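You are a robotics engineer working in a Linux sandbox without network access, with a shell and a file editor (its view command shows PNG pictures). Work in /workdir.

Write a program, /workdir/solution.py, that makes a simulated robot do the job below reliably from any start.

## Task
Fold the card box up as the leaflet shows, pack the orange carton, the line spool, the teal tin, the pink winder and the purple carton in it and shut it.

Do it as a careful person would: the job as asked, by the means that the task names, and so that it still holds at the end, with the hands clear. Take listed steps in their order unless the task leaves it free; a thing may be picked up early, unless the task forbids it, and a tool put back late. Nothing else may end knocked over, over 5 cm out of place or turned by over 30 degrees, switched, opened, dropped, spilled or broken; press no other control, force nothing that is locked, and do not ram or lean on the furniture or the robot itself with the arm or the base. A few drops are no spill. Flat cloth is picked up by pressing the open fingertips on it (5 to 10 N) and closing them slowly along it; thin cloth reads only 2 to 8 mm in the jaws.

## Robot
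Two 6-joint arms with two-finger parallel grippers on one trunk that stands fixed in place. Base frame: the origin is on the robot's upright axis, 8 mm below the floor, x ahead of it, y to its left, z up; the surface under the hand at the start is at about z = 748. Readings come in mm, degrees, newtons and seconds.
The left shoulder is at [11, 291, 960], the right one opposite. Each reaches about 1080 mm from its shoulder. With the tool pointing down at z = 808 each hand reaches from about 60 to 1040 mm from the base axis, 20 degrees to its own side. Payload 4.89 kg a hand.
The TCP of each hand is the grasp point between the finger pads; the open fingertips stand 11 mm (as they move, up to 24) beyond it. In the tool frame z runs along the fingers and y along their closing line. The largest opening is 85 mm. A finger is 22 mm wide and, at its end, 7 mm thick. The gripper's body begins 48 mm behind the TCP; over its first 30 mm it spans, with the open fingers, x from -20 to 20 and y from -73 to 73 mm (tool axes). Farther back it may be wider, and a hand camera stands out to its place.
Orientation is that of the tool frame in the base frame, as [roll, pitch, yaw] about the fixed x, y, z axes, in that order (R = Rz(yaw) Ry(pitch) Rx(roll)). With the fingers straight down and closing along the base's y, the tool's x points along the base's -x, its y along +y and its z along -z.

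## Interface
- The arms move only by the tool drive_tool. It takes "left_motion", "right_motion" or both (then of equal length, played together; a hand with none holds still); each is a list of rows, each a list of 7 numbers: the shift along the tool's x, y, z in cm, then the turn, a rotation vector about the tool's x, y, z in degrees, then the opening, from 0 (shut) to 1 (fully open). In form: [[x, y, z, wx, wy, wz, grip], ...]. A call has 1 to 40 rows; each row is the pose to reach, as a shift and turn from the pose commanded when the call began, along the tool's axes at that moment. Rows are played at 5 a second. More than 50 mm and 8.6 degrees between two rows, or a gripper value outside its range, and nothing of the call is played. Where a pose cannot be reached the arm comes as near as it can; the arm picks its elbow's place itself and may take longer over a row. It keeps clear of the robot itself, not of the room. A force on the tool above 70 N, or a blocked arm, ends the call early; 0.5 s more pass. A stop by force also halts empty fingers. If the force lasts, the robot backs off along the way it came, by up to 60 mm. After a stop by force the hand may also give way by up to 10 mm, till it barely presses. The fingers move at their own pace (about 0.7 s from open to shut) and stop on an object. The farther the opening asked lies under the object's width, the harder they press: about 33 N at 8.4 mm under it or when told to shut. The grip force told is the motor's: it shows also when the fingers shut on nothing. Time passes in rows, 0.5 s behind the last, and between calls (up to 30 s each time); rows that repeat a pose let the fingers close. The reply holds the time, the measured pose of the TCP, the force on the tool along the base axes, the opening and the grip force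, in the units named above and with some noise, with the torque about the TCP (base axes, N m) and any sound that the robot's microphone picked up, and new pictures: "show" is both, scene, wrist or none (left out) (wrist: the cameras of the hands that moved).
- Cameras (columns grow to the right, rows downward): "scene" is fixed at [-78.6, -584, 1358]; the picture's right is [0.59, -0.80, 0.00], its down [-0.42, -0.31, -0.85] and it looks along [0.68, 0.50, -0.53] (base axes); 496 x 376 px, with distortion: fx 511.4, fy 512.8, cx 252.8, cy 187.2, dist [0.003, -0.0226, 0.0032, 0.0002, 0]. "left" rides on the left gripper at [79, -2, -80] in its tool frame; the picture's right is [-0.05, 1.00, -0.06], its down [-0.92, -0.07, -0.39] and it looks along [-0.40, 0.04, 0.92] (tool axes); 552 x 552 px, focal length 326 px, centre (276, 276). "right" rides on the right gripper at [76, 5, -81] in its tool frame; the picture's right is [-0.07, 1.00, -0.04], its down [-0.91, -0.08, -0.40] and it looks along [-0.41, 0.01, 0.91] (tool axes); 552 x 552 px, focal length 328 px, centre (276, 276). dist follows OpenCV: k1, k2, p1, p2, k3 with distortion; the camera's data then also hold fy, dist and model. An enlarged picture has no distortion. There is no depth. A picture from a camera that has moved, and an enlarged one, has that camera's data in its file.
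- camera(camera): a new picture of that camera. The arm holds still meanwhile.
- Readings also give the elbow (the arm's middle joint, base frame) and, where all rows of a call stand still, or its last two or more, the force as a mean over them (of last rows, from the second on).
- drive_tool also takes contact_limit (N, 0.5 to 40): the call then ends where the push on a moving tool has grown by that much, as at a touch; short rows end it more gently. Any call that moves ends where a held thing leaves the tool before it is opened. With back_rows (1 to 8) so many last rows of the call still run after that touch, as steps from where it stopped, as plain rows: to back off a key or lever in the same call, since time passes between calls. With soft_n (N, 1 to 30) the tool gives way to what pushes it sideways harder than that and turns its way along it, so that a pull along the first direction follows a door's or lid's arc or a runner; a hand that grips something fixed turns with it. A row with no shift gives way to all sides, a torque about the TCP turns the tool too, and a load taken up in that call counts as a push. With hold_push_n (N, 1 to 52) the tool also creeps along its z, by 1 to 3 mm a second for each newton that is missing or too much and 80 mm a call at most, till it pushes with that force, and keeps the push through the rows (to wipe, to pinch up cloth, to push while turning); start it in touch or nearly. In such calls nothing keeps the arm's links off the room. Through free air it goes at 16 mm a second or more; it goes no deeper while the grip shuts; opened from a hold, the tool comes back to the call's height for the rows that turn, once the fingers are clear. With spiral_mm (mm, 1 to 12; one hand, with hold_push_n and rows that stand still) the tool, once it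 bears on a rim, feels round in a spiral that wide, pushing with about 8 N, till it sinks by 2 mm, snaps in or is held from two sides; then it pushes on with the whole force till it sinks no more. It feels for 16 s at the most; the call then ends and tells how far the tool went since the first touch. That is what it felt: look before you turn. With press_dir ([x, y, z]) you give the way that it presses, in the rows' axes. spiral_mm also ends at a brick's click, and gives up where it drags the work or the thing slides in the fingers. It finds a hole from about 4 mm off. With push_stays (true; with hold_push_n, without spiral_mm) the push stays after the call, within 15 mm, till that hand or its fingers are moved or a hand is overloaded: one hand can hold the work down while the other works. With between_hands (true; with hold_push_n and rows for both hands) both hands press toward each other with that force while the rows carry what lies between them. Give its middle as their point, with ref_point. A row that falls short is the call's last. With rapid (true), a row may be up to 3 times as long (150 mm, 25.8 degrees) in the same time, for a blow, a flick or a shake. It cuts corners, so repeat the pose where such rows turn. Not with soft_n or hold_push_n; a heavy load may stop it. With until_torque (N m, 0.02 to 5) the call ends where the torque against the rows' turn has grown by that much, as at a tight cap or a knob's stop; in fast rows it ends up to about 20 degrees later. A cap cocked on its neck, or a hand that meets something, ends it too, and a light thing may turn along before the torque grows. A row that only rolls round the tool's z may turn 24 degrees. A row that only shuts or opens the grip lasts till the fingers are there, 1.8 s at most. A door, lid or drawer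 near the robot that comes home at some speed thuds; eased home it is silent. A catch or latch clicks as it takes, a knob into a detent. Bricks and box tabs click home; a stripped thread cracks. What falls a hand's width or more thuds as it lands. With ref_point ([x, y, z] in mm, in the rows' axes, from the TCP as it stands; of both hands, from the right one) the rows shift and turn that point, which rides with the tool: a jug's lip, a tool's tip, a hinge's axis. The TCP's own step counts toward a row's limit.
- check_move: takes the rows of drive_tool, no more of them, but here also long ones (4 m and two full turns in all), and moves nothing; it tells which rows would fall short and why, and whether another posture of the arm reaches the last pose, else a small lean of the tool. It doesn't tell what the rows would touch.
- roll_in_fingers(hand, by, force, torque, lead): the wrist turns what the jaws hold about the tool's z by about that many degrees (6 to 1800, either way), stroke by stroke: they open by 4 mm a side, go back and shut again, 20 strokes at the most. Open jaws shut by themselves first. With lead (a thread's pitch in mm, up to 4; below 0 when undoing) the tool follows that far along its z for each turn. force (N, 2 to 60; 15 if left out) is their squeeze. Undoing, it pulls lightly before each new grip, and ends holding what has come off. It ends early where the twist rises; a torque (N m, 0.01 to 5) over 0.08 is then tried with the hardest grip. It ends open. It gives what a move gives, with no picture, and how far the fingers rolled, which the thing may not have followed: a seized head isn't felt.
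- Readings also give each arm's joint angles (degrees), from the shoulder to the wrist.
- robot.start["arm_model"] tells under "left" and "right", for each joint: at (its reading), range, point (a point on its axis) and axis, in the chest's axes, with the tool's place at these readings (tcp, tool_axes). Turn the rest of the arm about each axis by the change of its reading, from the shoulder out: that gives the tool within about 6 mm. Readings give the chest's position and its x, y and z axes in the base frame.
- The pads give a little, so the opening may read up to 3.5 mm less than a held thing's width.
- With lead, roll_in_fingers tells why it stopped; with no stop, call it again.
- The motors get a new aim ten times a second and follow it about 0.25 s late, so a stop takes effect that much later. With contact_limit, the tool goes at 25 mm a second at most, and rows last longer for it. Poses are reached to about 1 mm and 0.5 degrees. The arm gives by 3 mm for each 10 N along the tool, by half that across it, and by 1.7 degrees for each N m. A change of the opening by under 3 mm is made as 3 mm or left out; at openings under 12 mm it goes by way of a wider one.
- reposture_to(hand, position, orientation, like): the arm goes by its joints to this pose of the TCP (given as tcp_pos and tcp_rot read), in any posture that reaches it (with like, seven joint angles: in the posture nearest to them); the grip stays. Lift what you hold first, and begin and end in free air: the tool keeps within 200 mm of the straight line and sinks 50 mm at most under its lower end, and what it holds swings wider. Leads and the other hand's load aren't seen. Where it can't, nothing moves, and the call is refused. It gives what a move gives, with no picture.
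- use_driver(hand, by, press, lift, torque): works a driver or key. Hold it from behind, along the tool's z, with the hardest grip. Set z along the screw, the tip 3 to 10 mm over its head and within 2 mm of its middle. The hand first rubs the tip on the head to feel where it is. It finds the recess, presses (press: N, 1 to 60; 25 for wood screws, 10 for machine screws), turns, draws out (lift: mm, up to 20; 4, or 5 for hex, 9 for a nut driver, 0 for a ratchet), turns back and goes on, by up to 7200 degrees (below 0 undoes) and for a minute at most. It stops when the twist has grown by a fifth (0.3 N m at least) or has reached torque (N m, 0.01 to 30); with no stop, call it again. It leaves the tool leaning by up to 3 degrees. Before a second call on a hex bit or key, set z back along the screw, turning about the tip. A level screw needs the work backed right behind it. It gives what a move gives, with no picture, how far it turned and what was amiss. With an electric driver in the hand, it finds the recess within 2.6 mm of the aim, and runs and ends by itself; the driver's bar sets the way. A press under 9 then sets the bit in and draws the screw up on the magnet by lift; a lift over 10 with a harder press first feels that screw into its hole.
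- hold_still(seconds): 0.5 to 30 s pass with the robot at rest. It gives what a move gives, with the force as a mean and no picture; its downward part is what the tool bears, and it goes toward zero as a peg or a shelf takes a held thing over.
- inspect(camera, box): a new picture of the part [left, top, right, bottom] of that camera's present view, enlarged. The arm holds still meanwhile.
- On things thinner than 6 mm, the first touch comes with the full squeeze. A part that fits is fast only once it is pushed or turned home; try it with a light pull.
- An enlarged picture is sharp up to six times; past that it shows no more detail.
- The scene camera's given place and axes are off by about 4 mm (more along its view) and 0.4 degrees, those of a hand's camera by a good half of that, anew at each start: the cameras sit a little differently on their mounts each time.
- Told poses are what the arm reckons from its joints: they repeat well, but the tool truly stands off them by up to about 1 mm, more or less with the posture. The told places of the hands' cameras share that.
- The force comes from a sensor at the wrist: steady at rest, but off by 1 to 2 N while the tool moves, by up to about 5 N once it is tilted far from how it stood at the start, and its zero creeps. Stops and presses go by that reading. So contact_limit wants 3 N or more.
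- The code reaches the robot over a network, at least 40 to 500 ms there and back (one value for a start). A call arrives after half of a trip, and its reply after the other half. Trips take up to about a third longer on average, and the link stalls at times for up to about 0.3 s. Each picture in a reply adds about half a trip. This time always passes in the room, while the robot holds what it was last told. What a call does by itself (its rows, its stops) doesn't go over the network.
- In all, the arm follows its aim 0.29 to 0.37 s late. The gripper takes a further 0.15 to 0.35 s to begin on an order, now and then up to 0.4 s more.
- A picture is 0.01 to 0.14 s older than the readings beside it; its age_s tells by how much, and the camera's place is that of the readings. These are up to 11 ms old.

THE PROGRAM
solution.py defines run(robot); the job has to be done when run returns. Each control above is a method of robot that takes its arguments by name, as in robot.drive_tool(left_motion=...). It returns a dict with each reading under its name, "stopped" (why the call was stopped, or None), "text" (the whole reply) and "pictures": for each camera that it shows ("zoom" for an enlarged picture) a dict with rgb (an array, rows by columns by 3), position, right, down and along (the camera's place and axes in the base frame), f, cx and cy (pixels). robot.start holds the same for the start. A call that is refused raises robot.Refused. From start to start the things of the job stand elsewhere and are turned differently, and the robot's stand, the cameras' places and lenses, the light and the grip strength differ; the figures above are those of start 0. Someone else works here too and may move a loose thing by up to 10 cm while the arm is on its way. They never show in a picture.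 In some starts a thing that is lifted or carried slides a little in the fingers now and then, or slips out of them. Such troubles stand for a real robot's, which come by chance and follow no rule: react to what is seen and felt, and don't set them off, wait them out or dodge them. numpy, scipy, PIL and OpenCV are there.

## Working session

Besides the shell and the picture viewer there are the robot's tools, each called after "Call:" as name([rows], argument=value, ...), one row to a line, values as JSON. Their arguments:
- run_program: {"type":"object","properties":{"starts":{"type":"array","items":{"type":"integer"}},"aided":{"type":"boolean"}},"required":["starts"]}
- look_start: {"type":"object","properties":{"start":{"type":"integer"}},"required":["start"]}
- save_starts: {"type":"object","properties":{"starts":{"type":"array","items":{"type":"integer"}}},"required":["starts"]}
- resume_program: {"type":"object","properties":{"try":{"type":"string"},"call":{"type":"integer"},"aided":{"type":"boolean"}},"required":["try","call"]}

Start 0 reads:
time: 0.0
left_tcp_pos: [553.3, 91.0, 1079.8]
left_tcp_rot: [180.0, 0.0, -179.9]
left_contact_force: [0.0, 0.0, 0.0]
left_ft_torque: [0.0, 0.0, 0.0]
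left_gripper_width: 85.1
left_finger_force: 0.1
left_joint angles: [20.7, 12.1, 0.0, 85.8, 97.9, 90.0, 20.7]
left_elbow: [140.9, 382.0, 1376.0]
right_tcp_pos: [518.7, -347.8, 1057.2]
right_tcp_rot: [179.9, -0.1, 179.9]
right_contact_force: [0.0, 0.0, 0.0]
right_ft_torque: [0.0, 0.0, 0.0]
right_gripper_width: 85.1
right_finger_force: 0.0
right_joint angles: [-7.9, -5.1, 0.0, 107.5, 102.2, 89.9, -7.8]
right_elbow: [23.2, -407.9, 1382.9]
chest position: [0.1, 0.1, 960.0]
chest axes: [[1.0, 0.0003, 0.0], [-0.0003, 1.0, 0.0], [0.0, 0.0, 1.0]]
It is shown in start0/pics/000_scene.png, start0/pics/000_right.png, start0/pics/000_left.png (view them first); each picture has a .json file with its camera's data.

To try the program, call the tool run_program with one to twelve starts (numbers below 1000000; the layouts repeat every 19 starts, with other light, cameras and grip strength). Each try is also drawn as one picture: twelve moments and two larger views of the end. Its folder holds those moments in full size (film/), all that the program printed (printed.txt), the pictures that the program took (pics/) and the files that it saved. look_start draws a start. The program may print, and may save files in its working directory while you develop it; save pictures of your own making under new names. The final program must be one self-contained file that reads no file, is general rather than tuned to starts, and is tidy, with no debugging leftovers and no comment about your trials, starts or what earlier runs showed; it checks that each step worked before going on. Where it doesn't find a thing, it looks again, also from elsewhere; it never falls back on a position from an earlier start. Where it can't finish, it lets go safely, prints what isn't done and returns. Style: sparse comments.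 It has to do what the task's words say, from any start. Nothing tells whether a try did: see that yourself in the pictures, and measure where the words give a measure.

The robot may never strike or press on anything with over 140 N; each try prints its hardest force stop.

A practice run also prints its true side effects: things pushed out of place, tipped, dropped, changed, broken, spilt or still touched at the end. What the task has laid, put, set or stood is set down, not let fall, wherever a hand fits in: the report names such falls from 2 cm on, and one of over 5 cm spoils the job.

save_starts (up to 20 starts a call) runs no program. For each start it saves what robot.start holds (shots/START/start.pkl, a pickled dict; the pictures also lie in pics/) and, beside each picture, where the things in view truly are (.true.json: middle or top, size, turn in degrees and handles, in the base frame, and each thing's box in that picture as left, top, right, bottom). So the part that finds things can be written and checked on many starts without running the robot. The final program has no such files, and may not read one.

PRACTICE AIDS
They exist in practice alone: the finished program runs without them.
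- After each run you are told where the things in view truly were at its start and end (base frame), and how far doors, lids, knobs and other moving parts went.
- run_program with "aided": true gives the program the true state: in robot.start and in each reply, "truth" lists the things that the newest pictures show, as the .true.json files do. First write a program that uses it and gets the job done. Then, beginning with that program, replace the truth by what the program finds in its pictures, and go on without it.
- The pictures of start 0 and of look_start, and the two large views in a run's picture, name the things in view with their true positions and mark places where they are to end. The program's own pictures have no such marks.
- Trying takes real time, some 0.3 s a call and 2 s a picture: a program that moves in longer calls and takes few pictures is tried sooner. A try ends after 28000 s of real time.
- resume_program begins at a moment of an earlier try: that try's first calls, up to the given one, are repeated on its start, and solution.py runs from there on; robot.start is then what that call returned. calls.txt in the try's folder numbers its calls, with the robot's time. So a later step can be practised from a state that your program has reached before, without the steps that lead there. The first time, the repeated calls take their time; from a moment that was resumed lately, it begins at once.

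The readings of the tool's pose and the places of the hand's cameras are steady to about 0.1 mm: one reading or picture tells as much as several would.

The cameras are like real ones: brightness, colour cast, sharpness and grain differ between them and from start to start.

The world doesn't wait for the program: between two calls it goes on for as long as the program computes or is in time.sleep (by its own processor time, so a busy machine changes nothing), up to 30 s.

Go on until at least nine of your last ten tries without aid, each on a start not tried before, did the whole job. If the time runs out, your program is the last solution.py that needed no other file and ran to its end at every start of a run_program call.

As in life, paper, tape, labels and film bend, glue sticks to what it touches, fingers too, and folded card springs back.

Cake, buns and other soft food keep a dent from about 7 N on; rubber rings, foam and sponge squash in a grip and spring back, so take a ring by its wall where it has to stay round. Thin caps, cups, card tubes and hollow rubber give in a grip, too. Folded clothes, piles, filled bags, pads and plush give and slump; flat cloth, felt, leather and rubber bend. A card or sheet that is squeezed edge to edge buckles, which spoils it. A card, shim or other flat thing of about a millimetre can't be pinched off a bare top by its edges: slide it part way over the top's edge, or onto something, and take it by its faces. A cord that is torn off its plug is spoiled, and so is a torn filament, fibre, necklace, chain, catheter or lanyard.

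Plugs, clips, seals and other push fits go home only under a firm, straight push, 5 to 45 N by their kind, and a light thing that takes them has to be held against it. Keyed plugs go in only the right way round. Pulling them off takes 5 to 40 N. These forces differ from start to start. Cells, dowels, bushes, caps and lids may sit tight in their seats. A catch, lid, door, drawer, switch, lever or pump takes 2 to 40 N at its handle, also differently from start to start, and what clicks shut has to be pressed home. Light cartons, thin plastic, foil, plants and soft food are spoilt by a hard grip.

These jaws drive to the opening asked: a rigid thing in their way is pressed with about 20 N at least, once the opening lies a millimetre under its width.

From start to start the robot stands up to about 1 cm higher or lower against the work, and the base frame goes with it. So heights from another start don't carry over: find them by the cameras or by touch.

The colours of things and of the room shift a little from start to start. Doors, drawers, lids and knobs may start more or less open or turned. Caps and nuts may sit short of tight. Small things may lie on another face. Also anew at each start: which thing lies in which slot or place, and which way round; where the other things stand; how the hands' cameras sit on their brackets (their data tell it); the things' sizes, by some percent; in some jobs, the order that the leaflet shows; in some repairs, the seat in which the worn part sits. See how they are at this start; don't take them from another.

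```bash
cd /workdir; ls -laR . | head -50; cat start0/pics/*.json; nproc; free -g; python3 -V
```

```text
.:
total 16
drwxr-xr-x  4 agent agent 4096 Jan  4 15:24 .
drwxr-xr-x 22 root  root  4096 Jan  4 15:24 ..
drwxr-xr-x  2 agent agent 4096 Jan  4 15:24 pics
drwxr-xr-x  3 agent agent 4096 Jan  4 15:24 start0

./pics:
total 8
drwxr-xr-x 2 agent agent 4096 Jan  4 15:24 .
drwxr-xr-x 4 agent agent 4096 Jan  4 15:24 ..

./start0:
total 12
drwxr-xr-x 3 agent agent 4096 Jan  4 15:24 .
drwxr-xr-x 4 agent agent 4096 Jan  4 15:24 ..
drwxr-xr-x 2 agent agent 4096 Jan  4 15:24 pics

./start0/pics:
total 1072
drwxr-xr-x 2 agent agent   4096 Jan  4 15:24 .
drwxr-xr-x 3 agent agent   4096 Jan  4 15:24 ..
-rw-r--r-- 1 agent agent    193 Jan  1  1970 000_left.json
-rw-r--r-- 1 agent agent 408292 Jan  1  1970 000_left.png
-rw-r--r-- 1 agent agent    195 Jan  1  1970 000_right.json
-rw-r--r-- 1 agent agent 389966 Jan  1  1970 000_right.png
-rw-r--r-- 1 agent agent    273 Jan  1  1970 000_scene.json
-rw-r--r-- 1 agent agent 271627 Jan  1  1970 000_scene.png
{"position": [474.6, 89.8, 1159.5], "right": [0.0524, 0.9967, 0.063], "down": [0.9159, -0.0731, 0.3948], "along": [0.3981, 0.037, -0.9166], "f": 326.2, "cx": 276.0, "cy": 276.0, "age_s": 0.041}{"position": [443.3, -344.3, 1139.0], "right": [0.0737, 0.9965, 0.041], "down": [0.9109, -0.084, 0.4041], "along": [0.4061, 0.0076, -0.9138], "f": 327.5, "cx": 276.0, "cy": 276.0, "age_s": 0.028}{"position": [-78.6, -584.0, 1358.0], "right": [0.5939, -0.8045, 0.0], "down": [-0.4248, -0.3136, -0.8493], "along": [0.6833, 0.5044, -0.528], "f": 511.4, "cx": 252.8, "cy": 187.2, "fy": 512.8, "dist": [0.003, -0.0226, 0.0032, 0.0002, 0], "model": "radial", "age_s": 0.019}2
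               total        used        free      shared  buff/cache   available
Mem:               3           0           3           0           0           3
Swap:              0           0           0
Python 3.13.15
```

View /workdir/start0/pics/000_scene.png

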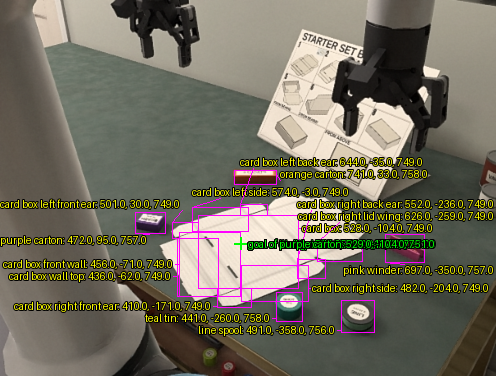

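View /workdir/start0/pics/000_right.png

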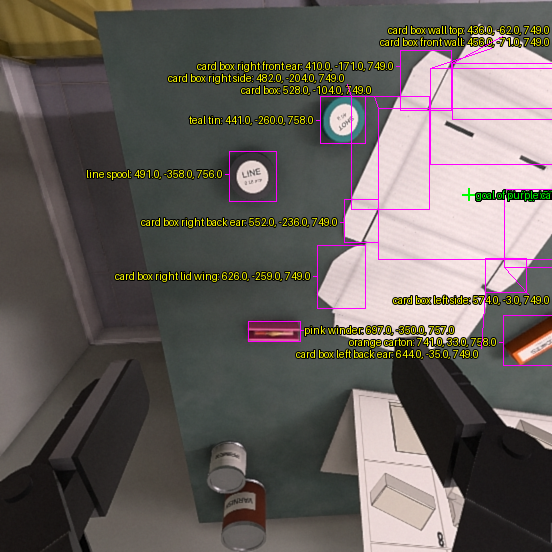

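View /workdir/start0/pics/000_left.png

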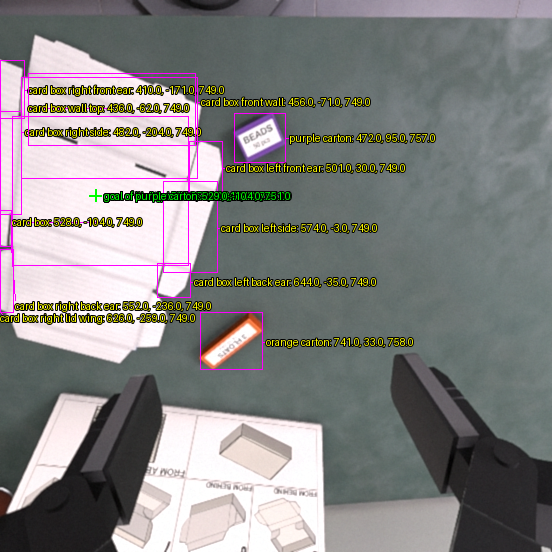

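Call:
save_starts(starts=[0,1,2,3,4,5,6,7,8,9,10,11,12,13,14,15,16,17,18,19])

```text
shots/0: start.pkl, pics/000_scene.true.json, pics/000_right.true.json, pics/000_left.true.json
shots/1: start.pkl, pics/000_scene.true.json, pics/000_right.true.json, pics/000_left.true.json
shots/2: start.pkl, pics/000_scene.true.json, pics/000_right.true.json, pics/000_left.true.json
shots/3: start.pkl, pics/000_scene.true.json, pics/000_right.true.json, pics/000_left.true.json
shots/4: start.pkl, pics/000_scene.true.json, pics/000_right.true.json, pics/000_left.true.json
shots/5: start.pkl, pics/000_scene.true.json, pics/000_right.true.json, pics/000_left.true.json
shots/6: start.pkl, pics/000_scene.true.json, pics/000_right.true.json, pics/000_left.true.json
shots/7: start.pkl, pics/000_scene.true.json, pics/000_right.true.json, pics/000_left.true.json
shots/8: start.pkl, pics/000_scene.true.json, pics/000_right.true.json, pics/000_left.true.json
shots/9: start.pkl, pics/000_scene.true.json, pics/000_right.true.json, pics/000_left.true.json
shots/10: start.pkl, pics/000_scene.true.json, pics/000_right.true.json, pics/000_left.true.json
shots/11: start.pkl, pics/000_scene.true.json, pics/000_right.true.json, pics/000_left.true.json
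shots/12: start.pkl, pics/000_scene.true.json, pics/000_right.true.json, pics/000_left.true.json
shots/13: start.pkl, pics/000_scene.true.json, pics/000_right.true.json, pics/000_left.true.json
shots/14: start.pkl, pics/000_scene.true.json, pics/000_right.true.json, pics/000_left.true.json
shots/15: start.pkl, pics/000_scene.true.json, pics/000_right.true.json, pics/000_left.true.json
shots/16: start.pkl, pics/000_scene.true.json, pics/000_right.true.json, pics/000_left.true.json
shots/17: start.pkl, pics/000_scene.true.json, pics/000_right.true.json, pics/000_left.true.json
shots/18: start.pkl, pics/000_scene.true.json, pics/000_right.true.json, pics/000_left.true.json
shots/19: start.pkl, pics/000_scene.true.json, pics/000_right.true.json, pics/000_left.true.json
```

```bash
cd /workdir; ls shots/0/pics; cat shots/0/pics/000_scene.true.json; echo; python3 -c "
import pickle
d=pickle.load(open('shots/0/start.pkl','rb'))
for k,v in d.items():
    if k=='pictures':
        for c,p in v.items(): print(c,{a:(b if a!='rgb' else b.shape) for a,b in p.items()})
    else: print(k,v)
"; pip list 2>/dev/null
```

```text
000_left.json
000_left.png
000_left.true.json
000_right.json
000_right.png
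000_right.true.json
000_scene.json
000_scene.png
000_scene.true.json
{"time_s": 0.0, "things": [{"name": "card box", "centre": [528.0, -104.0, 749.0], "size": [183.0, 118.0, 3.0], "yaw": -115.0, "tilt": 0, "foot_top_z": [748.0, 751.0], "box": [198, 215, 298, 288]}, {"name": "orange carton", "centre": [741.0, 33.0, 758.0], "size": [97.0, 27.0, 21.0], "yaw": -52.0, "tilt": 0, "foot_top_z": [748.0, 769.0], "box": [234, 170, 276, 184]}, {"name": "card box inside", "top": [529.0, -104.0, 751.0], "size": [156.0, 81.0], "yaw": -115.0}, {"name": "line spool", "centre": [491.0, -358.0, 756.0], "size": [51.0, 51.0, 17.0], "yaw": 98.0, "tilt": 0, "foot_top_z": [748.0, 765.0], "box": [341, 300, 374, 332]}, {"name": "teal tin", "centre": [441.0, -260.0, 758.0], "size": [43.0, 43.0, 22.0], "yaw": -56.0, "tilt": 0, "foot_top_z": [748.0, 769.0], "box": [276, 292, 302, 321]}, {"name": "pink winder", "centre": [697.0, -350.0, 757.0], "size": [20.0, 69.0, 19.0], "yaw": 174.0, "tilt": 0, "foot_top_z": [748.0, 766.0], "box": [385, 234, 424, 262]}, {"name": "purple carton", "centre": [472.0, 95.0, 757.0], "size": [47.0, 35.0, 19.0], "yaw": 112.0, "tilt": 0, "foot_top_z": [748.0, 767.0], "box": [135, 212, 165, 233]}, {"name": "card box right back ear", "centre": [552.0, -236.0, 749.0], "handles": [[568.0, -239.0, 749.0]], "moves": "turns", "axis": [-0.41, -0.91, 0.0], "pivot": [532.0, -228.0, 749.0], "now": 0.0, "shut_open": [90.0, 0.0], "box": [297, 259, 325, 278]}, {"name": "card box right lid wing", "centre": [626.0, -259.0, 749.0], "handles": [[630.0, -270.0, 749.0]], "moves": "turns", "axis": [-0.91, 0.41, 0.0], "pivot": [629.0, -246.0, 749.0], "now": 0.0, "shut_open": [90.0, 0.0], "box": [317, 242, 362, 261]}, {"name": "card box left front ear", "centre": [501.0, 30.0, 749.0], "handles":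 [[482.0, 30.0, 749.0]], "moves": "turns", "axis": [0.41, 0.91, 0.0], "pivot": [523.0, 21.0, 749.0], "now": 0.0, "shut_open": [90.0, 0.0], "box": [172, 222, 198, 238]}, {"name": "card box right side", "centre": [482.0, -204.0, 749.0], "moves": "turns", "axis": [-0.91, 0.41, 0.0], "pivot": [490.0, -187.0, 749.0], "now": 0.0, "shut_open": [90.0, 0.0], "box": [241, 265, 308, 301]}, {"name": "card box left side", "centre": [574.0, -3.0, 749.0], "moves": "turns", "axis": [0.91, -0.41, 0.0], "pivot": [566.0, -20.0, 749.0], "now": 0.0, "shut_open": [90.0, 0.0], "box": [192, 207, 248, 231]}, {"name": "card box left back ear", "centre": [644.0, -35.0, 749.0], "handles": [[655.0, -49.0, 749.0]], "moves": "turns", "axis": [-0.41, -0.91, 0.0], "pivot": [624.0, -26.0, 749.0], "now": 0.0, "shut_open": [90.0, 0.0], "box": [240, 204, 267, 215]}, {"name": "card box right front ear", "centre": [410.0, -171.0, 749.0], "handles": [[396.0, -160.0, 749.0]], "moves": "turns", "axis": [0.41, 0.91, 0.0], "pivot": [431.0, -182.0, 749.0], "now": 0.0, "shut_open": [90.0, 0.0], "box": [217, 288, 251, 307]}, {"name": "card box front wall", "centre": [456.0, -71.0, 749.0], "moves": "turns", "axis": [0.41, 0.91, 0.0], "pivot": [474.0, -79.0, 749.0], "now": -0.0, "shut_open": [90.0, 0.0], "box": [179, 232, 240, 296]}, {"name": "card box wall top", "centre": [436.0, -62.0, 749.0], "moves": "turns", "axis": [0.41, 0.91, 0.0], "pivot": [439.0, -63.0, 749.0], "now": -0.0, "shut_open": [90.0, 0.0], "box": [177, 238, 218, 296]}]}
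stopped None
text time: 0.0
left_tcp_pos: [553.3, 91.0, 1079.8]
left_tcp_rot: [180.0, 0.0, -179.9]
left_contact_force: [0.0, 0.0, 0.0]
left_ft_torque: [0.0, 0.0, 0.0]
left_gripper_width: 85.1
left_finger_force: 0.1
left_joint angles: [20.7, 12.1, 0.0, 85.8, 97.9, 90.0, 20.7]
left_elbow: [140.9, 382.0, 1376.0]
right_tcp_pos: [518.7, -347.8, 1057.2]
right_tcp_rot: [179.9, -0.1, 179.9]
right_contact_force: [0.0, 0.0, 0.0]
right_ft_torque: [0.0, 0.0, 0.0]
right_gripper_width: 85.1
right_finger_force: 0.0
right_joint angles: [-7.9, -5.1, 0.0, 107.5, 102.2, 89.9, -7.8]
right_elbow: [23.2, -407.9, 1382.9]
chest position: [0.1, 0.1, 960.0]
chest axes: [[1.0, 0.0003, 0.0], [-0.0003, 1.0, 0.0], [0.0, 0.0, 1.0]]
time 0.0
left_tcp_pos [553.3, 91.0, 1079.8]
left_tcp_rot [180.0, 0.0, -179.9]
left_contact_force [0.0, 0.0, 0.0]
left_ft_torque [0.0, 0.0, 0.0]
left_gripper_width 85.1
left_finger_force 0.1
left_joint angles [20.7, 12.1, 0.0, 85.8, 97.9, 90.0, 20.7]
left_elbow [140.9, 382.0, 1376.0]
right_tcp_pos [518.7, -347.8, 1057.2]
right_tcp_rot [179.9, -0.1, 179.9]
right_contact_force [0.0, 0.0, 0.0]
right_ft_torque [0.0, 0.0, 0.0]
right_gripper_width 85.1
right_finger_force 0.0
right_joint angles [-7.9, -5.1, 0.0, 107.5, 102.2, 89.9, -7.8]
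right_elbow [23.2, -407.9, 1382.9]
chest position [0.1, 0.1, 960.0]
chest axes [[1.0, 0.0003, 0.0], [-0.0003, 1.0, 0.0], [0.0, 0.0, 1.0]]
scene {'position': array([ -78.6, -584. , 1358. ]), 'right': array([ 0.5939, -0.8045,  0.    ]), 'down': array([-0.4248, -0.3136, -0.8493]), 'along': array([ 0.6833,  0.5044, -0.528 ]), 'f': 511.4, 'cx': 252.8, 'cy': 187.2, 'fy': 512.8, 'dist': array([ 0.003 , -0.0226,  0.0032,  0.0002,  0.    ]), 'model': 'radial', 'age_s': 0.019, 'rgb': (376, 496, 3)}
right {'position': array([ 443.3, -344.3, 1139. ]), 'right': array([0.0737, 0.9965, 0.041 ]), 'down': array([ 0.9109, -0.084 ,  0.4041]), 'along': array([ 0.4061,  0.0076, -0.9138]), 'f': 327.5, 'cx': 276.0, 'cy': 276.0, 'age_s': 0.028, 'rgb': (552, 552, 3)}
left {'position': array([ 474.6,   89.8, 1159.5]), 'right': array([0.0524, 0.9967, 0.063 ]), 'down': array([ 0.9159, -0.0731,  0.3948]), 'along': array([ 0.3981,  0.037 , -0.9166]), 'f': 326.2, 'cx': 276.0, 'cy': 276.0, 'age_s': 0.041, 'rgb': (552, 552, 3)}
arm_model {'left': {'at': [20.66, 12.12, 0.0, 85.76, 97.9, 89.99, 20.71], 'range': [[-170.0, 170.0], [-95.0, 112.0], [0.0, 0.0], [2.0, 164.0], [-66.0, 273.0], [-170.0, 170.0], [-175.0, 175.0]], 'point': [[60.0, 420.0, 0.0], [11.3, 290.9, 0.0], [11.3, 290.9, 0.0], [141.0, 382.0, 415.5], [504.4, 244.9, 361.8], [459.5, 126.1, 361.8], [553.1, 90.8, 261.8]], 'axis': [[0.0, 0.0, -1.0], [0.3529, 0.9357, 0.0], [0.0, 0.0, 0.0], [0.3529, 0.9357, 0.0], [-0.3529, -0.9357, 0.0], [0.9357, -0.3529, 0.0003], [-0.0002, 0.0003, 1.0]], 'slides': [False, False, False, False, False, False, False], 'tcp': [553.1, 90.7, 119.8], 'tool_axes': [[-1.0, -0.0008, -0.0002], [-0.0008, 1.0, -0.0003], [0.0002, -0.0003, -1.0]]}, 'right': {'at': [-7.91, -5.15, 0.0, 107.49, 102.2, 89.94, -7.81], 'range': [[-170.0,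 170.0], [-95.0, 112.0], [0.0, 0.0], [2.0, 164.0], [-66.0, 273.0], [-170.0, 170.0], [-175.0, 175.0]], 'point': [[60.0, -420.0, 0.0], [79.0, -283.3, 0.0], [79.0, -283.3, 0.0], [23.2, -407.8, 423.3], [402.5, -460.5, 339.5], [420.0, -334.8, 339.5], [518.8, -348.4, 239.3]], 'axis': [[0.0, 0.0, 1.0], [0.1377, 0.9905, 0.0], [0.0, 0.0, 0.0], [0.1377, 0.9905, 0.0], [-0.1377, -0.9905, 0.0], [-0.9905, 0.1377, 0.0025], [-0.0023, 0.0015, -1.0]], 'slides': [False, False, False, False, False, False, False], 'tcp': [518.5, -348.2, 97.2], 'tool_axes': [[-1.0, 0.0019, 0.0023], [0.0019, 1.0, 0.0015], [-0.0023, 0.0015, -1.0]]}}
```

```bash
cd /workdir; mkdir -p v; cat > mont.py <<'E'
import sys, cv2, numpy as np
def mont(files, out, cols=4, scale=1.0):
    ims=[cv2.imread(f) if isinstance(f,str) else f for f in files]
    ims=[cv2.resize(i,None,fx=scale,fy=scale,interpolation=cv2.INTER_AREA if scale<1 else cv2.INTER_CUBIC) for i in ims]
    h=max(i.shape[0] for i in ims); w=max(i.shape[1] for i in ims)
    rows=(len(ims)+cols-1)//cols
    M=np.zeros((rows*h,cols*w,3),np.uint8)
    for k,i in enumerate(ims):
        M[k//cols*h:k//cols*h+i.shape[0],k%cols*w:k%cols*w+i.shape[1]]=i
        if isinstance(files[k],str): cv2.putText(M,'/'.join(files[k].split('/')[-3::2])[-30:],(k%cols*w+3,k//cols*h+14),0,0.45,(0,255,255),1)
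    cv2.imwrite(out,M)
if __name__=='__main__':
    mont(sys.argv[4:],sys.argv[1],int(sys.argv[2]),float(sys.argv[3]))
E
python3 mont.py v/a.png 4 1 $(for i in $(seq 0 11); do echo shots/$i/pics/000_scene.png; done); python3 mont.py v/b.png 4 1 $(for i in $(seq 12 19); do echo shots/$i/pics/000_scene.png; done)
python3 - <<'E'
import json,pickle
for s in range(20):
    T={}
    for c in ('scene','left','right'):
        for t in json.load(open(f'shots/{s}/pics/000_{c}.true.json'))['things']: T[t['name']]=t
    d=pickle.load(open(f'shots/{s}/start.pkl','rb'))
    print(s,d['left_tcp_pos'],d['right_tcp_pos'],d['scene']['position'])
    for n,t in T.items():
        if 'size' in t: print('   ',n,t.get('centre',t.get('top')),t['size'],t['yaw'],t.get('tilt'),t.get('foot_top_z'))
    print('   ',[n[9:] for n in T if 'size' not in T[n]])
E
```

```text
Traceback (most recent call last):
  File "<stdin>", line 7, in <module>
KeyError: 'scene'
```

View /workdir/v/a.png

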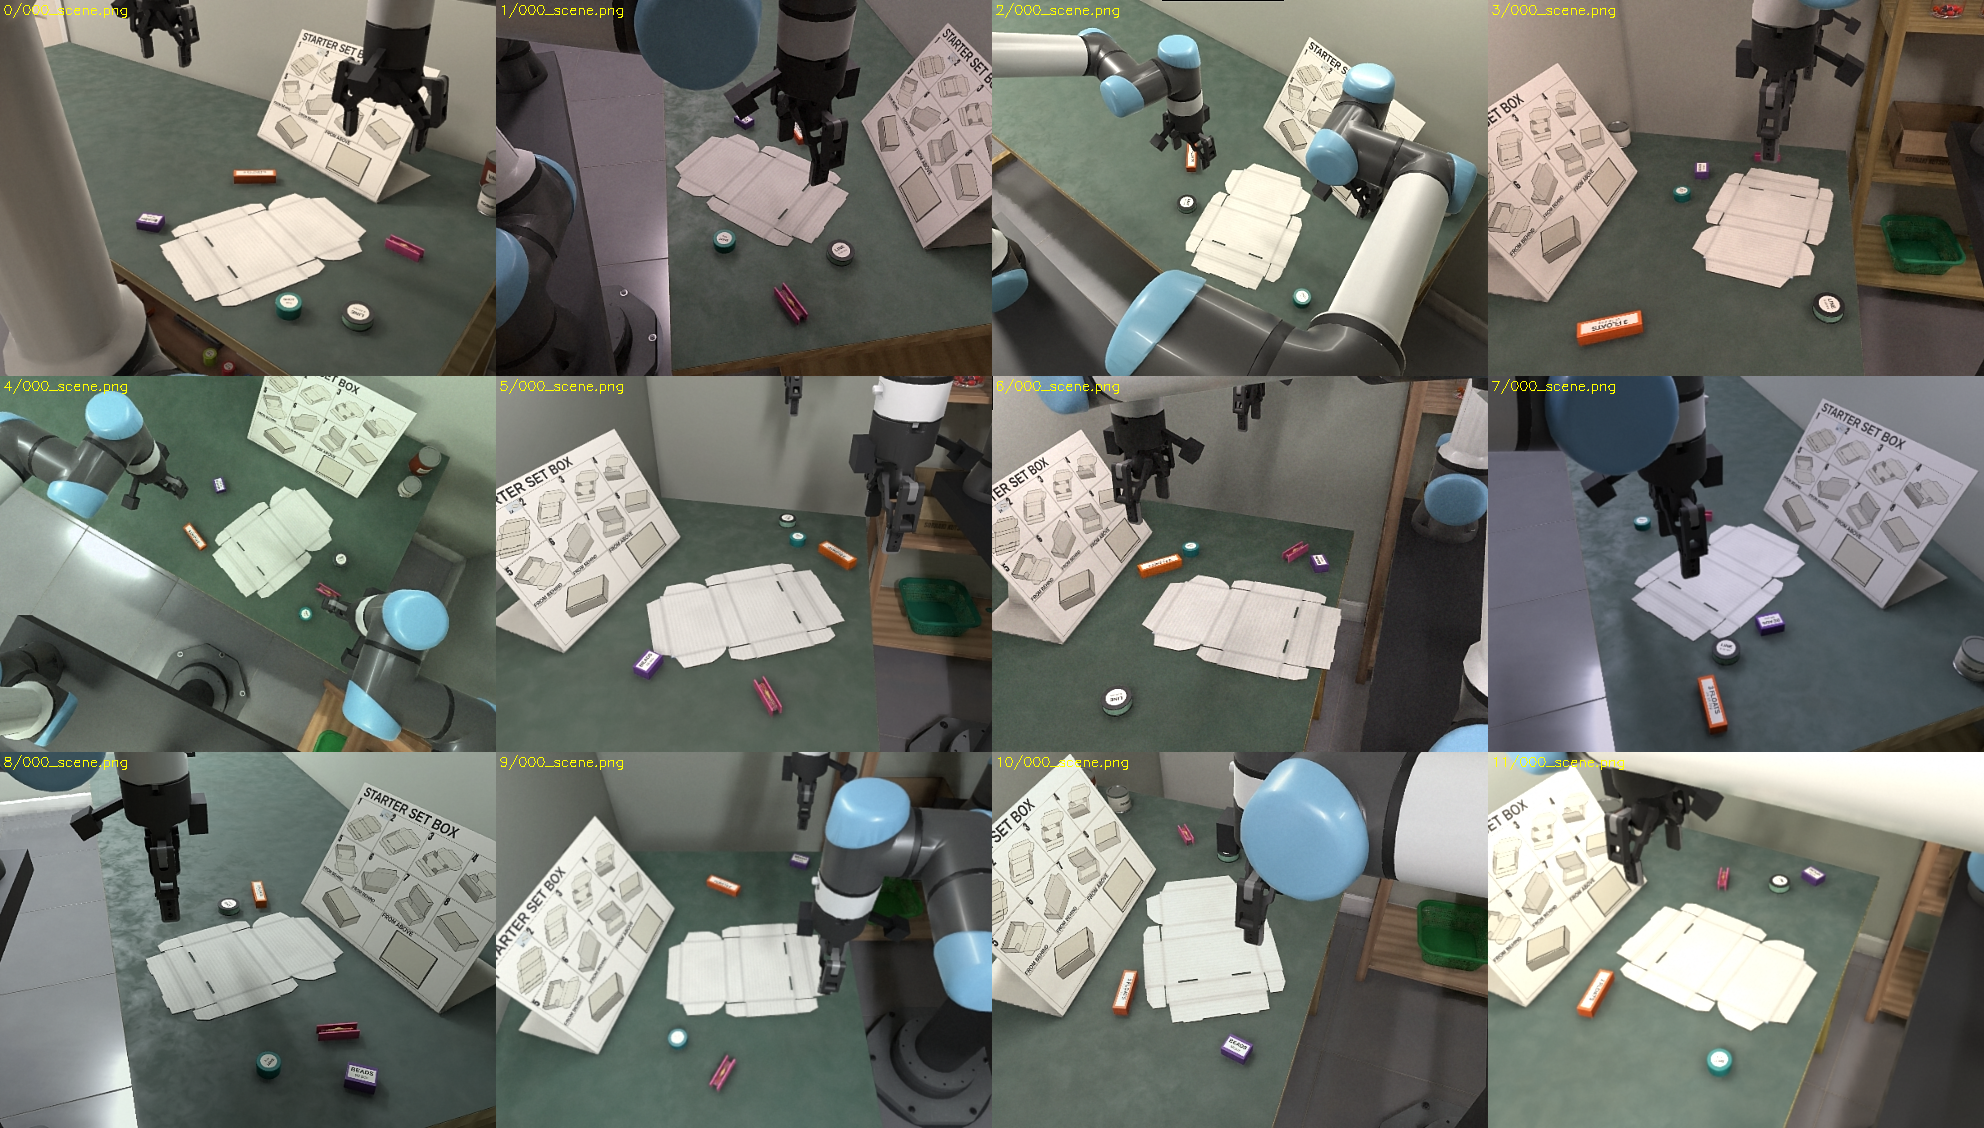

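View /workdir/v/b.png

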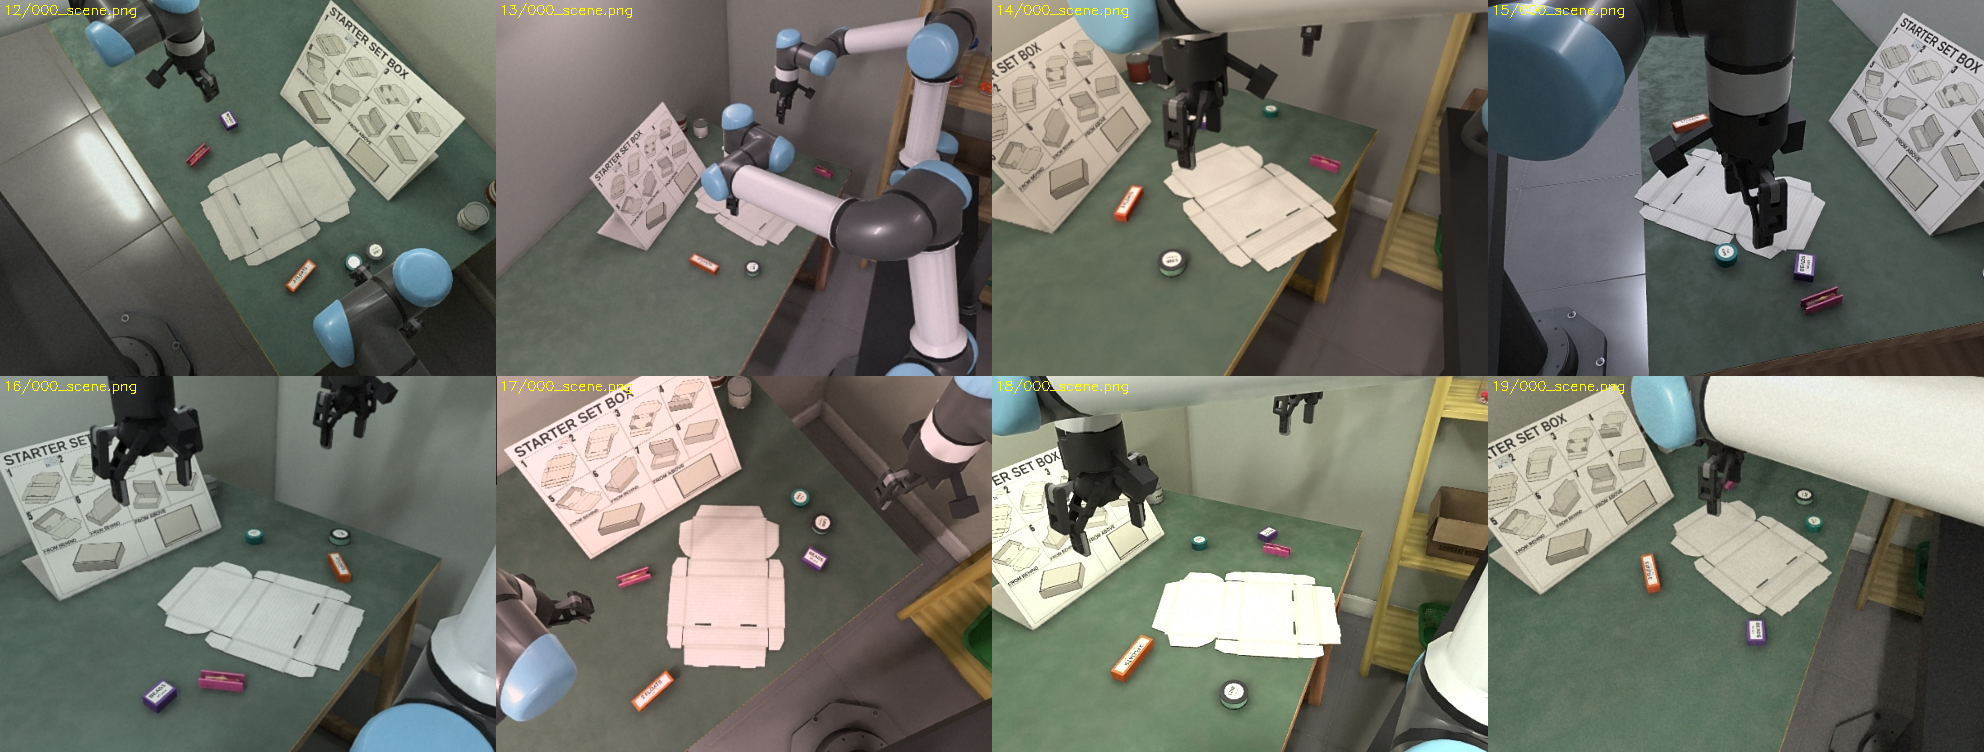

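```bash
cd /workdir; python3 - <<'E'
import json,pickle
for s in range(20):
    T={}
    for c in ('scene','left','right'):
        for t in json.load(open(f'shots/{s}/pics/000_{c}.true.json'))['things']: T[t['name']]=t
    d=pickle.load(open(f'shots/{s}/start.pkl','rb'))
    print(s,d['left_tcp_pos'],d['right_tcp_pos'],d['chest position'])
    print('   ',' | '.join('%s %s %s %d'%(n.split()[0][:3]+n.split()[-1][:3],[int(x) for x in t.get('centre',t.get('top'))],[int(x) for x in t['size']],t['yaw']) for n,t in T.items() if 'size' in t).replace(', ',','))
    if s<3: print('   ',[n[9:] for n in T if 'size' not in T[n]])
E
```

```text
0 [553.3, 91.0, 1079.8] [518.7, -347.8, 1057.2] [0.1, 0.1, 960.0]
    carbox [528,-104,749] [183,118,3] -115 | oracar [741,33,758] [97,27,21] -52 | carins [529,-104,751] [156,81] -115 | linspo [491,-358,756] [51,51,17] 98 | teatin [441,-260,758] [43,43,22] -56 | pinwin [697,-350,757] [20,69,19] 174 | purcar [472,95,757] [47,35,19] 112
    ['right back ear', 'right lid wing', 'left front ear', 'right side', 'left side', 'left back ear', 'right front ear', 'front wall', 'wall top']
1 [555.9, 74.3, 1049.0] [472.7, -433.4, 1074.7] [-0.0, 0.0, 959.8]
    carbox [563,-187,741] [183,118,3] 33 | oracar [700,-18,750] [91,26,19] -94 | carins [562,-185,743] [156,81] 33 | linspo [608,-395,749] [52,52,17] 8 | teatin [408,-288,751] [45,45,21] 144 | pinwin [470,-460,750] [21,74,20] -171 | purcar [590,71,750] [45,33,20] 111
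    ['right lid wing', 'lid flap', 'right back ear', 'lid', 'left front ear', 'back wall', 'right side', 'left side', 'left lid wing']
2 [519.1, 211.3, 977.7] [584.0, -150.7, 1060.0] [-0.0, -0.1, 960.0]
    carbox [559,77,745] [183,118,3] -70 | oracar [646,365,754] [94,27,20] -136 | carins [560,77,747] [156,81] -70 | linspo [520,253,753] [53,53,17] -148 | teatin [509,-148,755] [42,42,22] -113 | pinwin [464,-233,753] [19,68,19] 131 | purcar [622,-258,754] [44,32,21] 36
    ['left side', 'left back ear', 'left front ear', 'left lid wing', 'back wall', 'front wall', 'wall top', 'inner wall', 'lid']
3 [539.8, 150.7, 1055.1] [543.7, -344.6, 981.3] [-0.1, 0.0, 960.2]
    carbox [577,-115,742] [183,118,3] -3 | oracar [764,285,752] [99,28,22] 30 | carins [577,-113,744] [156,81] -3 | linspo [430,151,750] [52,52,18] 115 | teatin [782,-93,751] [39,39,21] 168 | pinwin [626,-313,750] [19,65,18] -75 | purcar [769,-201,751] [45,33,20] -73
4 [639.1, 246.9, 1026.4] [542.9, -268.4, 1049.4] [-0.0, 0.0, 959.8]
    carbox [663,-20,748] [183,118,3] -116 | oracar [604,192,757] [92,26,21] 63 | carins [665,-20,749] [156,81] -116 | linspo [732,-255,755] [49,49,17] -48 | teatin [531,-221,756] [39,39,19] -140 | pinwin [621,-259,757] [22,75,20] 174 | purcar [792,198,756] [44,33,20] 42
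5 [546.7, 120.2, 1032.1] [616.4, -406.8, 1035.7] [0.1, 0.1, 960.0]
    carbox [687,-49,732] [183,118,3] -75 | oracar [507,-216,741] [95,27,21] -52 | carins [689,-49,733] [156,81] -75 | linspo [610,-377,740] [46,46,19] 57 | teatin [593,-284,740] [40,40,20] 132 | pinwin [693,177,739] [19,66,18] -156 | purcar [900,110,740] [44,33,19] -117
6 [552.9, 93.4, 1031.4] [522.8, -313.3, 1045.3] [-0.1, -0.0, 960.4]
    carbox [381,2,746] [183,118,3] -87 | oracar [667,-98,756] [98,28,21] 48 | carins [383,2,748] [156,81] -87 | linspo [554,270,754] [50,50,18] 32 | teatin [629,-186,755] [40,40,21] -124 | pinwin [387,-260,755] [21,72,20] -25 | purcar [322,-229,756] [44,32,21] -61 | carlea [840,-18,878] [420,193,265] -85
7 [602.8, 341.8, 1018.6] [658.6, -215.0, 1037.2] [-0.0, -0.1, 960.1]
    carbox [790,29,738] [183,118,3] -63 | oracar [685,-252,746] [95,27,19] -99 | carins [792,30,739] [156,81] -63 | linspo [748,-161,745] [51,51,18] -39 | teatin [717,291,746] [40,40,19] -31 | pinwin [854,273,746] [21,72,20] -115 | purcar [850,-132,747] [47,34,21] 174
8 [550.2, 273.6, 1016.6] [535.4, -166.0, 1064.4] [-0.0, 0.1, 960.0]
    carbox [622,53,751] [183,118,3] -74 | oracar [733,290,760] [90,25,20] -93 | carins [624,53,753] [156,81] -74 | linspo [655,252,758] [51,51,17] 112 | teatin [659,-215,760] [40,40,21] -138 | pinwin [789,-164,759] [20,70,19] -94 | purcar [795,-263,760] [47,35,21] -27
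9 [544.2, 287.5, 1033.6] [591.2, -133.6, 1006.0] [0.0, -0.0, 960.1]
    carbox [641,112,741] [183,118,3] -79 | oracar [782,-135,750] [93,26,21] -21 | carins [643,112,743] [156,81] -79 | linspo [507,-118,748] [54,54,17] 89 | teatin [810,322,749] [41,41,19] 115 | pinwin [705,383,749] [19,68,18] -22 | purcar [577,-259,750] [50,37,20] 164
10 [524.5, 198.3, 1072.0] [612.2, -325.3, 1081.8] [0.0, 0.1, 960.0]
    carbox [675,30,743] [183,118,3] -151 | oracar [786,167,752] [85,24,21] 104 | carins [676,28,745] [156,81] -151 | linspo [755,-281,751] [52,52,19] -111 | teatin [626,-282,752] [39,39,20] -177 | pinwin [880,-315,751] [19,66,18] -137 | purcar [558,209,751] [43,32,19] 170
11 [541.7, 145.6, 1073.0] [599.1, -424.5, 1077.7] [-0.1, 0.2, 960.0]
    carbox [584,-9,738] [183,118,3] 88 | oracar [690,179,746] [98,28,20] 104 | carins [582,-9,739] [156,81] 88 | linspo [523,-291,746] [50,50,19] 137 | teatin [416,201,747] [41,41,21] 23 | pinwin [650,-248,745] [19,67,18] 22 | purcar [463,-358,746] [47,35,20] 159
12 [654.2, 220.6, 1038.1] [615.9, -366.6, 1026.9] [0.0, 0.2, 960.0]
    carbox [646,-14,737] [183,118,3] -104 | oracar [595,-209,745] [86,24,20] 6 | carins [648,-14,738] [156,81] -104 | linspo [775,-284,745] [47,47,19] 166 | teatin [714,-270,745] [42,42,21] -18 | pinwin [609,208,745] [20,70,19] 97 | purcar [737,234,745] [46,34,19] -102
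13 [559.6, 26.3, 1018.7] [568.6, -464.7, 970.5] [0.1, -0.0, 960.1]
    carbox [579,-211,734] [183,118,3] -109 | oracar [668,68,743] [94,26,20] 167 | carins [581,-211,736] [156,81] -109 | linspo [521,35,741] [51,51,17] 101 | teatin [424,-299,743] [44,44,21] 4 | pinwin [410,-467,742] [19,68,18] 72 | purcar [585,-441,742] [49,37,19] 153
14 [553.3, 90.1, 1018.6] [495.3, -380.5, 984.5] [0.0, 0.1, 960.2]
    carbox [521,-92,745] [183,118,3] -125 | oracar [771,-11,753] [89,25,19] -83 | carins [522,-93,747] [156,81] -125 | linspo [620,101,753] [49,49,19] 28 | teatin [598,-460,753] [42,42,19] -15 | pinwin [417,-277,753] [19,67,18] -101 | purcar [761,-344,754] [50,37,20] 10
15 [643.8, 61.3, 1004.3] [525.1, -488.1, 1035.4] [0.1, 0.0, 960.0]
    carbox [575,-139,744] [183,118,3] -135 | oracar [600,117,752] [91,26,19] 9 | carins [576,-141,745] [156,81] -135 | linspo [705,77,752] [46,46,18] -73 | teatin [548,-323,753] [43,43,20] 87 | pinwin [667,-469,752] [20,69,19] -88 | purcar [671,-398,752] [47,35,20] 59
16 [515.6, 385.5, 1077.8] [558.3, -44.3, 1031.8] [-0.1, -0.0, 960.1]
    carbox [488,165,744] [183,118,3] -65 | oracar [523,-35,752] [85,24,19] 150 | carins [490,166,745] [156,81] -65 | linspo [606,-132,752] [51,51,19] 161 | teatin [734,26,753] [43,43,21] -103 | pinwin [427,352,752] [21,72,20] 133 | purcar [464,446,752] [44,32,19] -77
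17 [573.0, 488.6, 1011.0] [548.0, -116.6, 1068.2] [-0.1, 0.0, 959.8]
    carbox [567,210,749] [183,118,3] -114 | oracar [447,422,758] [92,26,21] -70 | carins [568,209,751] [156,81] -114 | linspo [652,-66,756] [50,50,17] 136 | teatin [731,-46,757] [44,44,18] -56 | pinwin [698,383,758] [21,73,20] 177 | purcar [579,-12,758] [49,36,20] -146
18 [541.4, 362.1, 1056.1] [547.1, -123.1, 1079.9] [0.1, -0.1, 960.1]
    carbox [464,71,749] [183,118,3] -56 | oracar [582,341,757] [96,27,19] 105 | carins [466,72,750] [156,81] -56 | linspo [386,289,756] [49,49,17] -75 | teatin [744,-21,758] [42,42,21] -106 | pinwin [571,-120,756] [19,67,18] 106 | purcar [630,-164,757] [44,32,19] 86
19 [559.1, 41.1, 1045.0] [589.2, -448.2, 1054.6] [0.1, 0.1, 960.0]
    carbox [528,-104,749] [183,118,3] -115 | oracar [741,33,758] [97,27,21] -52 | carins [529,-104,751] [156,81] -115 | linspo [491,-358,756] [51,51,17] 98 | teatin [441,-260,758] [43,43,22] -56 | pinwin [697,-350,757] [20,69,19] 174 | purcar [472,95,757] [47,35,19] 112
```

```bash
cd /workdir; cat > base.py <<'E'
import numpy as np
import cv2
from scipy.spatial.transform import Rotation as Rot

HANDS = ("left", "right")
DOWN = np.diag([-1.0, 1.0, -1.0])


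def rot(axis, deg):
    axis = np.asarray(axis, float)
    return Rot.from_rotvec(axis / np.linalg.norm(axis) * np.radians(deg)).as_matrix()


def rz(deg):
    return rot([0, 0, 1], deg)


class Arms:
    def __init__(self, robot):
        self.robot = robot
        self.last = robot.start
        self.cmd = {}
        for h in HANDS:
            self.sync(h)
            self.cmd[h][2] = min(1.0, self.last[h + "_gripper_width"] / 85.0)

    def pose(self, h):
        r = self.last
        return (np.array(r[h + "_tcp_pos"], float),
                Rot.from_euler("xyz", r[h + "_tcp_rot"], degrees=True).as_matrix())

    def sync(self, h):
        p, R = self.pose(h)
        self.cmd[h] = [p, R, self.cmd[h][2] if h in self.cmd else 1.0]

    def go(self, step=40.0, turn=8.0, **kw):
        goals = {h: kw.pop(h) for h in HANDS if h in kw}
        n = 1
        for h, (p, R, g) in goals.items():
            p0, R0, g0 = self.cmd[h]
            n = max(n, int(np.ceil(np.linalg.norm(p - p0) / step)), int(np.ceil(np.degrees(Rot.from_matrix(R0.T @ R).magnitude()) / turn)))
        args = {}
        for h, (p, R, g) in goals.items():
            p0, R0, g0 = self.cmd[h]
            d = R0.T @ (np.asarray(p, float) - p0) / 10
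            w = Rot.from_matrix(R0.T @ R).as_rotvec(degrees=True)
            args[h + "_motion"] = [[*map(float, d * k / n), *map(float, w * k / n), float(g)] for k in range(1, n + 1)]
            self.cmd[h] = [np.asarray(p, float), R, g]
        self.last = self.robot.drive_tool(**args, **kw)
        return self.last
E
cat > main.py <<'E'
import pickle
def run(robot):
    A = Arms(robot)
    out={}
    r=A.go(left=([560,250,1080],DOWN,1), right=([650,-130,1040],rot([0,1,0],-35)@DOWN,1), show="both")
    print(r["text"]); out['a']=r
    for k,b in enumerate([[60,60,276,276],[276,60,492,276],[60,200,276,416],[276,200,492,416]]):
        r=robot.inspect(camera="right",box=b); out['z%d'%k]=r
        print(r["text"])
    r=A.go(right=([520,-120,1000],rz(-25)@rot([0,1,0],24)@DOWN,1), show="both")
    print(r["text"]); out['b']=r
    for k,b in enumerate([[60,60,276,276],[276,60,492,276],[60,260,276,476],[276,260,492,476]]):
        r=robot.inspect(camera="right",box=b); out['y%d'%k]=r
    pickle.dump(out,open('out.pkl','wb'))
E
cat base.py main.py > solution.py
```

```text
(no output)
```

Call:
run_program(starts=[0], aided=true)

```text
start 0: the program ran to its end; ended at 7 s after 10 calls; force stops 0; side effects: none; picture: runs/002_start0/film.png
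truly, at the start (base frame, mm): card box middle [528.0, -104.0, 749.0], turned -115.0 degrees; orange carton middle [741.0, 33.0, 758.0], turned -52.0 degrees; card box inside top [529.0, -104.0, 751.0], turned -115.0 degrees; line spool middle [491.0, -358.0, 756.0], turned 98.0 degrees; teal tin middle [441.0, -260.0, 758.0], turned -56.0 degrees; pink winder middle [697.0, -350.0, 757.0], turned 174.0 degrees; purple carton middle [472.0, 95.0, 757.0], turned 112.0 degrees; card box right back ear middle [552.0, -236.0, 749.0], turned to 0.0 degrees (shut 90.0, open 0.0); card box right lid wing middle [626.0, -259.0, 749.0], turned to 0.0 degrees (shut 90.0, open 0.0); card box left front ear middle [501.0, 30.0, 749.0], turned to 0.0 degrees (shut 90.0, open 0.0); card box right side middle [482.0, -204.0, 749.0], turned to 0.0 degrees (shut 90.0, open 0.0); card box left side middle [574.0, -3.0, 749.0], turned to 0.0 degrees (shut 90.0, open 0.0); card box left back ear middle [644.0, -35.0, 749.0], turned to 0.0 degrees (shut 90.0, open 0.0); card box right front ear middle [410.0, -171.0, 749.0], turned to 0.0 degrees (shut 90.0, open 0.0); card box front wall middle [456.0, -71.0, 749.0], turned to -0.0 degrees (shut 90.0, open 0.0); card box wall top middle [436.0, -62.0, 749.0], turned to -0.0 degrees (shut 90.0, open 0.0)
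truly, at the end (base frame, mm): card box middle [528.0, -104.0, 749.0], turned -115.0 degrees; orange carton middle [741.0, 33.0, 758.0], turned -52.0 degrees; card box inside top [529.0, -104.0, 751.0], turned -115.0 degrees; line spool middle [491.0, -358.0, 756.0], turned 98.0 degrees; teal tin middle [441.0, -260.0, 758.0], turned -56.0 degrees; pink winder middle [697.0, -350.0, 757.0], turned 174.0 degrees; purple carton middle [472.0, 95.0, 757.0], turned 112.0 degrees; card box front wall middle [456.0, -71.0, 749.0], turned to -0.0 degrees (shut 90.0, open 0.0); card box back wall middle [599.0, -136.0, 749.0], turned to -0.0 degrees (shut 90.0, open 0.0); card box right side middle [482.0, -204.0, 749.0], turned to 0.0 degrees (shut 90.0, open 0.0); card box wall top middle [436.0, -62.0, 749.0], turned to -0.0 degrees (shut 90.0, open 0.0); card box right back ear middle [552.0, -236.0, 749.0], turned to 0.0 degrees (shut 90.0, open 0.0); card box right front ear middle [410.0, -171.0, 749.0], turned to 0.0 degrees (shut 90.0, open 0.0); card box inner wall middle [416.0, -53.0, 749.0], turned to 0.0 degrees (shut 90.0, open 0.0); card box left side middle [574.0, -3.0, 749.0], turned to 0.0 degrees (shut 90.0, open 0.0); card box left back ear middle [644.0, -35.0, 749.0], turned to 0.0 degrees (shut 90.0, open 0.0)
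truly, parts that move: card box right back ear turns from 90 (shut) to 0 (open) degrees: 0 at the start, 0 to 0 on the way, 0 at the end; card box right lid wing turns from 90 (shut) to 0 (open) degrees: 0 at the start, 0 to 0 on the way, 0 at the end; card box left front ear turns from 90 (shut) to 0 (open) degrees: 0 at the start, 0 to 0 on the way, 0 at the end; card box right side turns from 90 (shut) to 0 (open) degrees: 0 at the start, 0 to 0 on the way, 0 at the end; card box left side turns from 90 (shut) to 0 (open) degrees: 0 at the start, 0 to 0 on the way, 0 at the end; card box left back ear turns from 90 (shut) to 0 (open) degrees: 0 at the start, 0 to 0 on the way, 0 at the end; card box right front ear turns from 90 (shut) to 0 (open) degrees: 0 at the start, 0 to 0 on the way, 0 at the end; card box front wall turns from 90 (shut) to 0 (open) degrees: -0 at the start, -0 to -0 on the way, -0 at the end
time: 3.0
left_tcp_pos: [559.9, 249.6, 1079.9]
left_tcp_rot: [180.0, 0.0, -179.9]
left_contact_force: [0.0, -0.1, 0.2]
left_ft_torque: [0.01, -0.01, 0.0]
left_gripper_width: 85.1
left_finger_force: 0.0
left_joint angles: [4.1, 3.2, 0.0, 95.9, 99.2, 90.0, 4.2]
left_elbow: [83.0, 411.0, 1383.9]
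right_tcp_pos: [649.9, -131.1, 1040.5]
right_tcp_rot: [179.8, 34.9, 179.9]
right_contact_force: [-0.3, 1.0, 0.7]
right_ft_torque: [-0.13, 0.01, -0.14]
right_gripper_width: 85.1
right_finger_force: 0.0
right_joint angles: [18.1, 12.7, 0.0, 106.5, 152.7, 100.1, 15.1]
right_elbow: [146.1, -383.9, 1375.0]
left joints allow a turn about the tool's z of: [180.0, -170.0]
right joints allow a turn about the tool's z of: [160.0, -190.0]
chest position: [0.1, 0.1, 960.0]
chest axes: [[1.0, 0.0, 0.0], [0.0, 1.0, 0.0], [0.0, 0.0, 1.0]]
2.56 times; it has an f, cx and cy of its own
2.56 times; it has an f, cx and cy of its own
2.56 times; it has an f, cx and cy of its own
2.56 times; it has an f, cx and cy of its own
time: 6.6
left_tcp_pos: [559.9, 249.7, 1079.9]
left_tcp_rot: [180.0, 0.0, -179.9]
left_contact_force: [-0.2, -0.2, -0.1]
left_ft_torque: [0.03, -0.04, 0.0]
left_gripper_width: 85.1
left_finger_force: 0.2
left_joint angles: [4.1, 3.2, 0.0, 95.9, 99.2, 90.0, 4.2]
left_elbow: [83.0, 411.0, 1383.9]
right_tcp_pos: [519.8, -121.1, 1000.3]
right_tcp_rot: [-179.7, -24.0, 155.0]
right_contact_force: [0.5, -1.2, -0.2]
right_ft_torque: [0.19, 0.08, -0.02]
right_gripper_width: 85.1
right_finger_force: 0.0
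right_joint angles: [12.5, 16.7, 0.0, 89.9, 87.0, 75.9, 34.9]
right_elbow: [177.9, -387.0, 1367.1]
right joints allow a turn about the tool's z of: [140.0, -210.0]
chest position: [0.1, 0.1, 960.0]
chest axes: [[1.0, 0.0, 0.0], [0.0, 1.0, 0.0], [0.0, 0.0, 1.0]]
```

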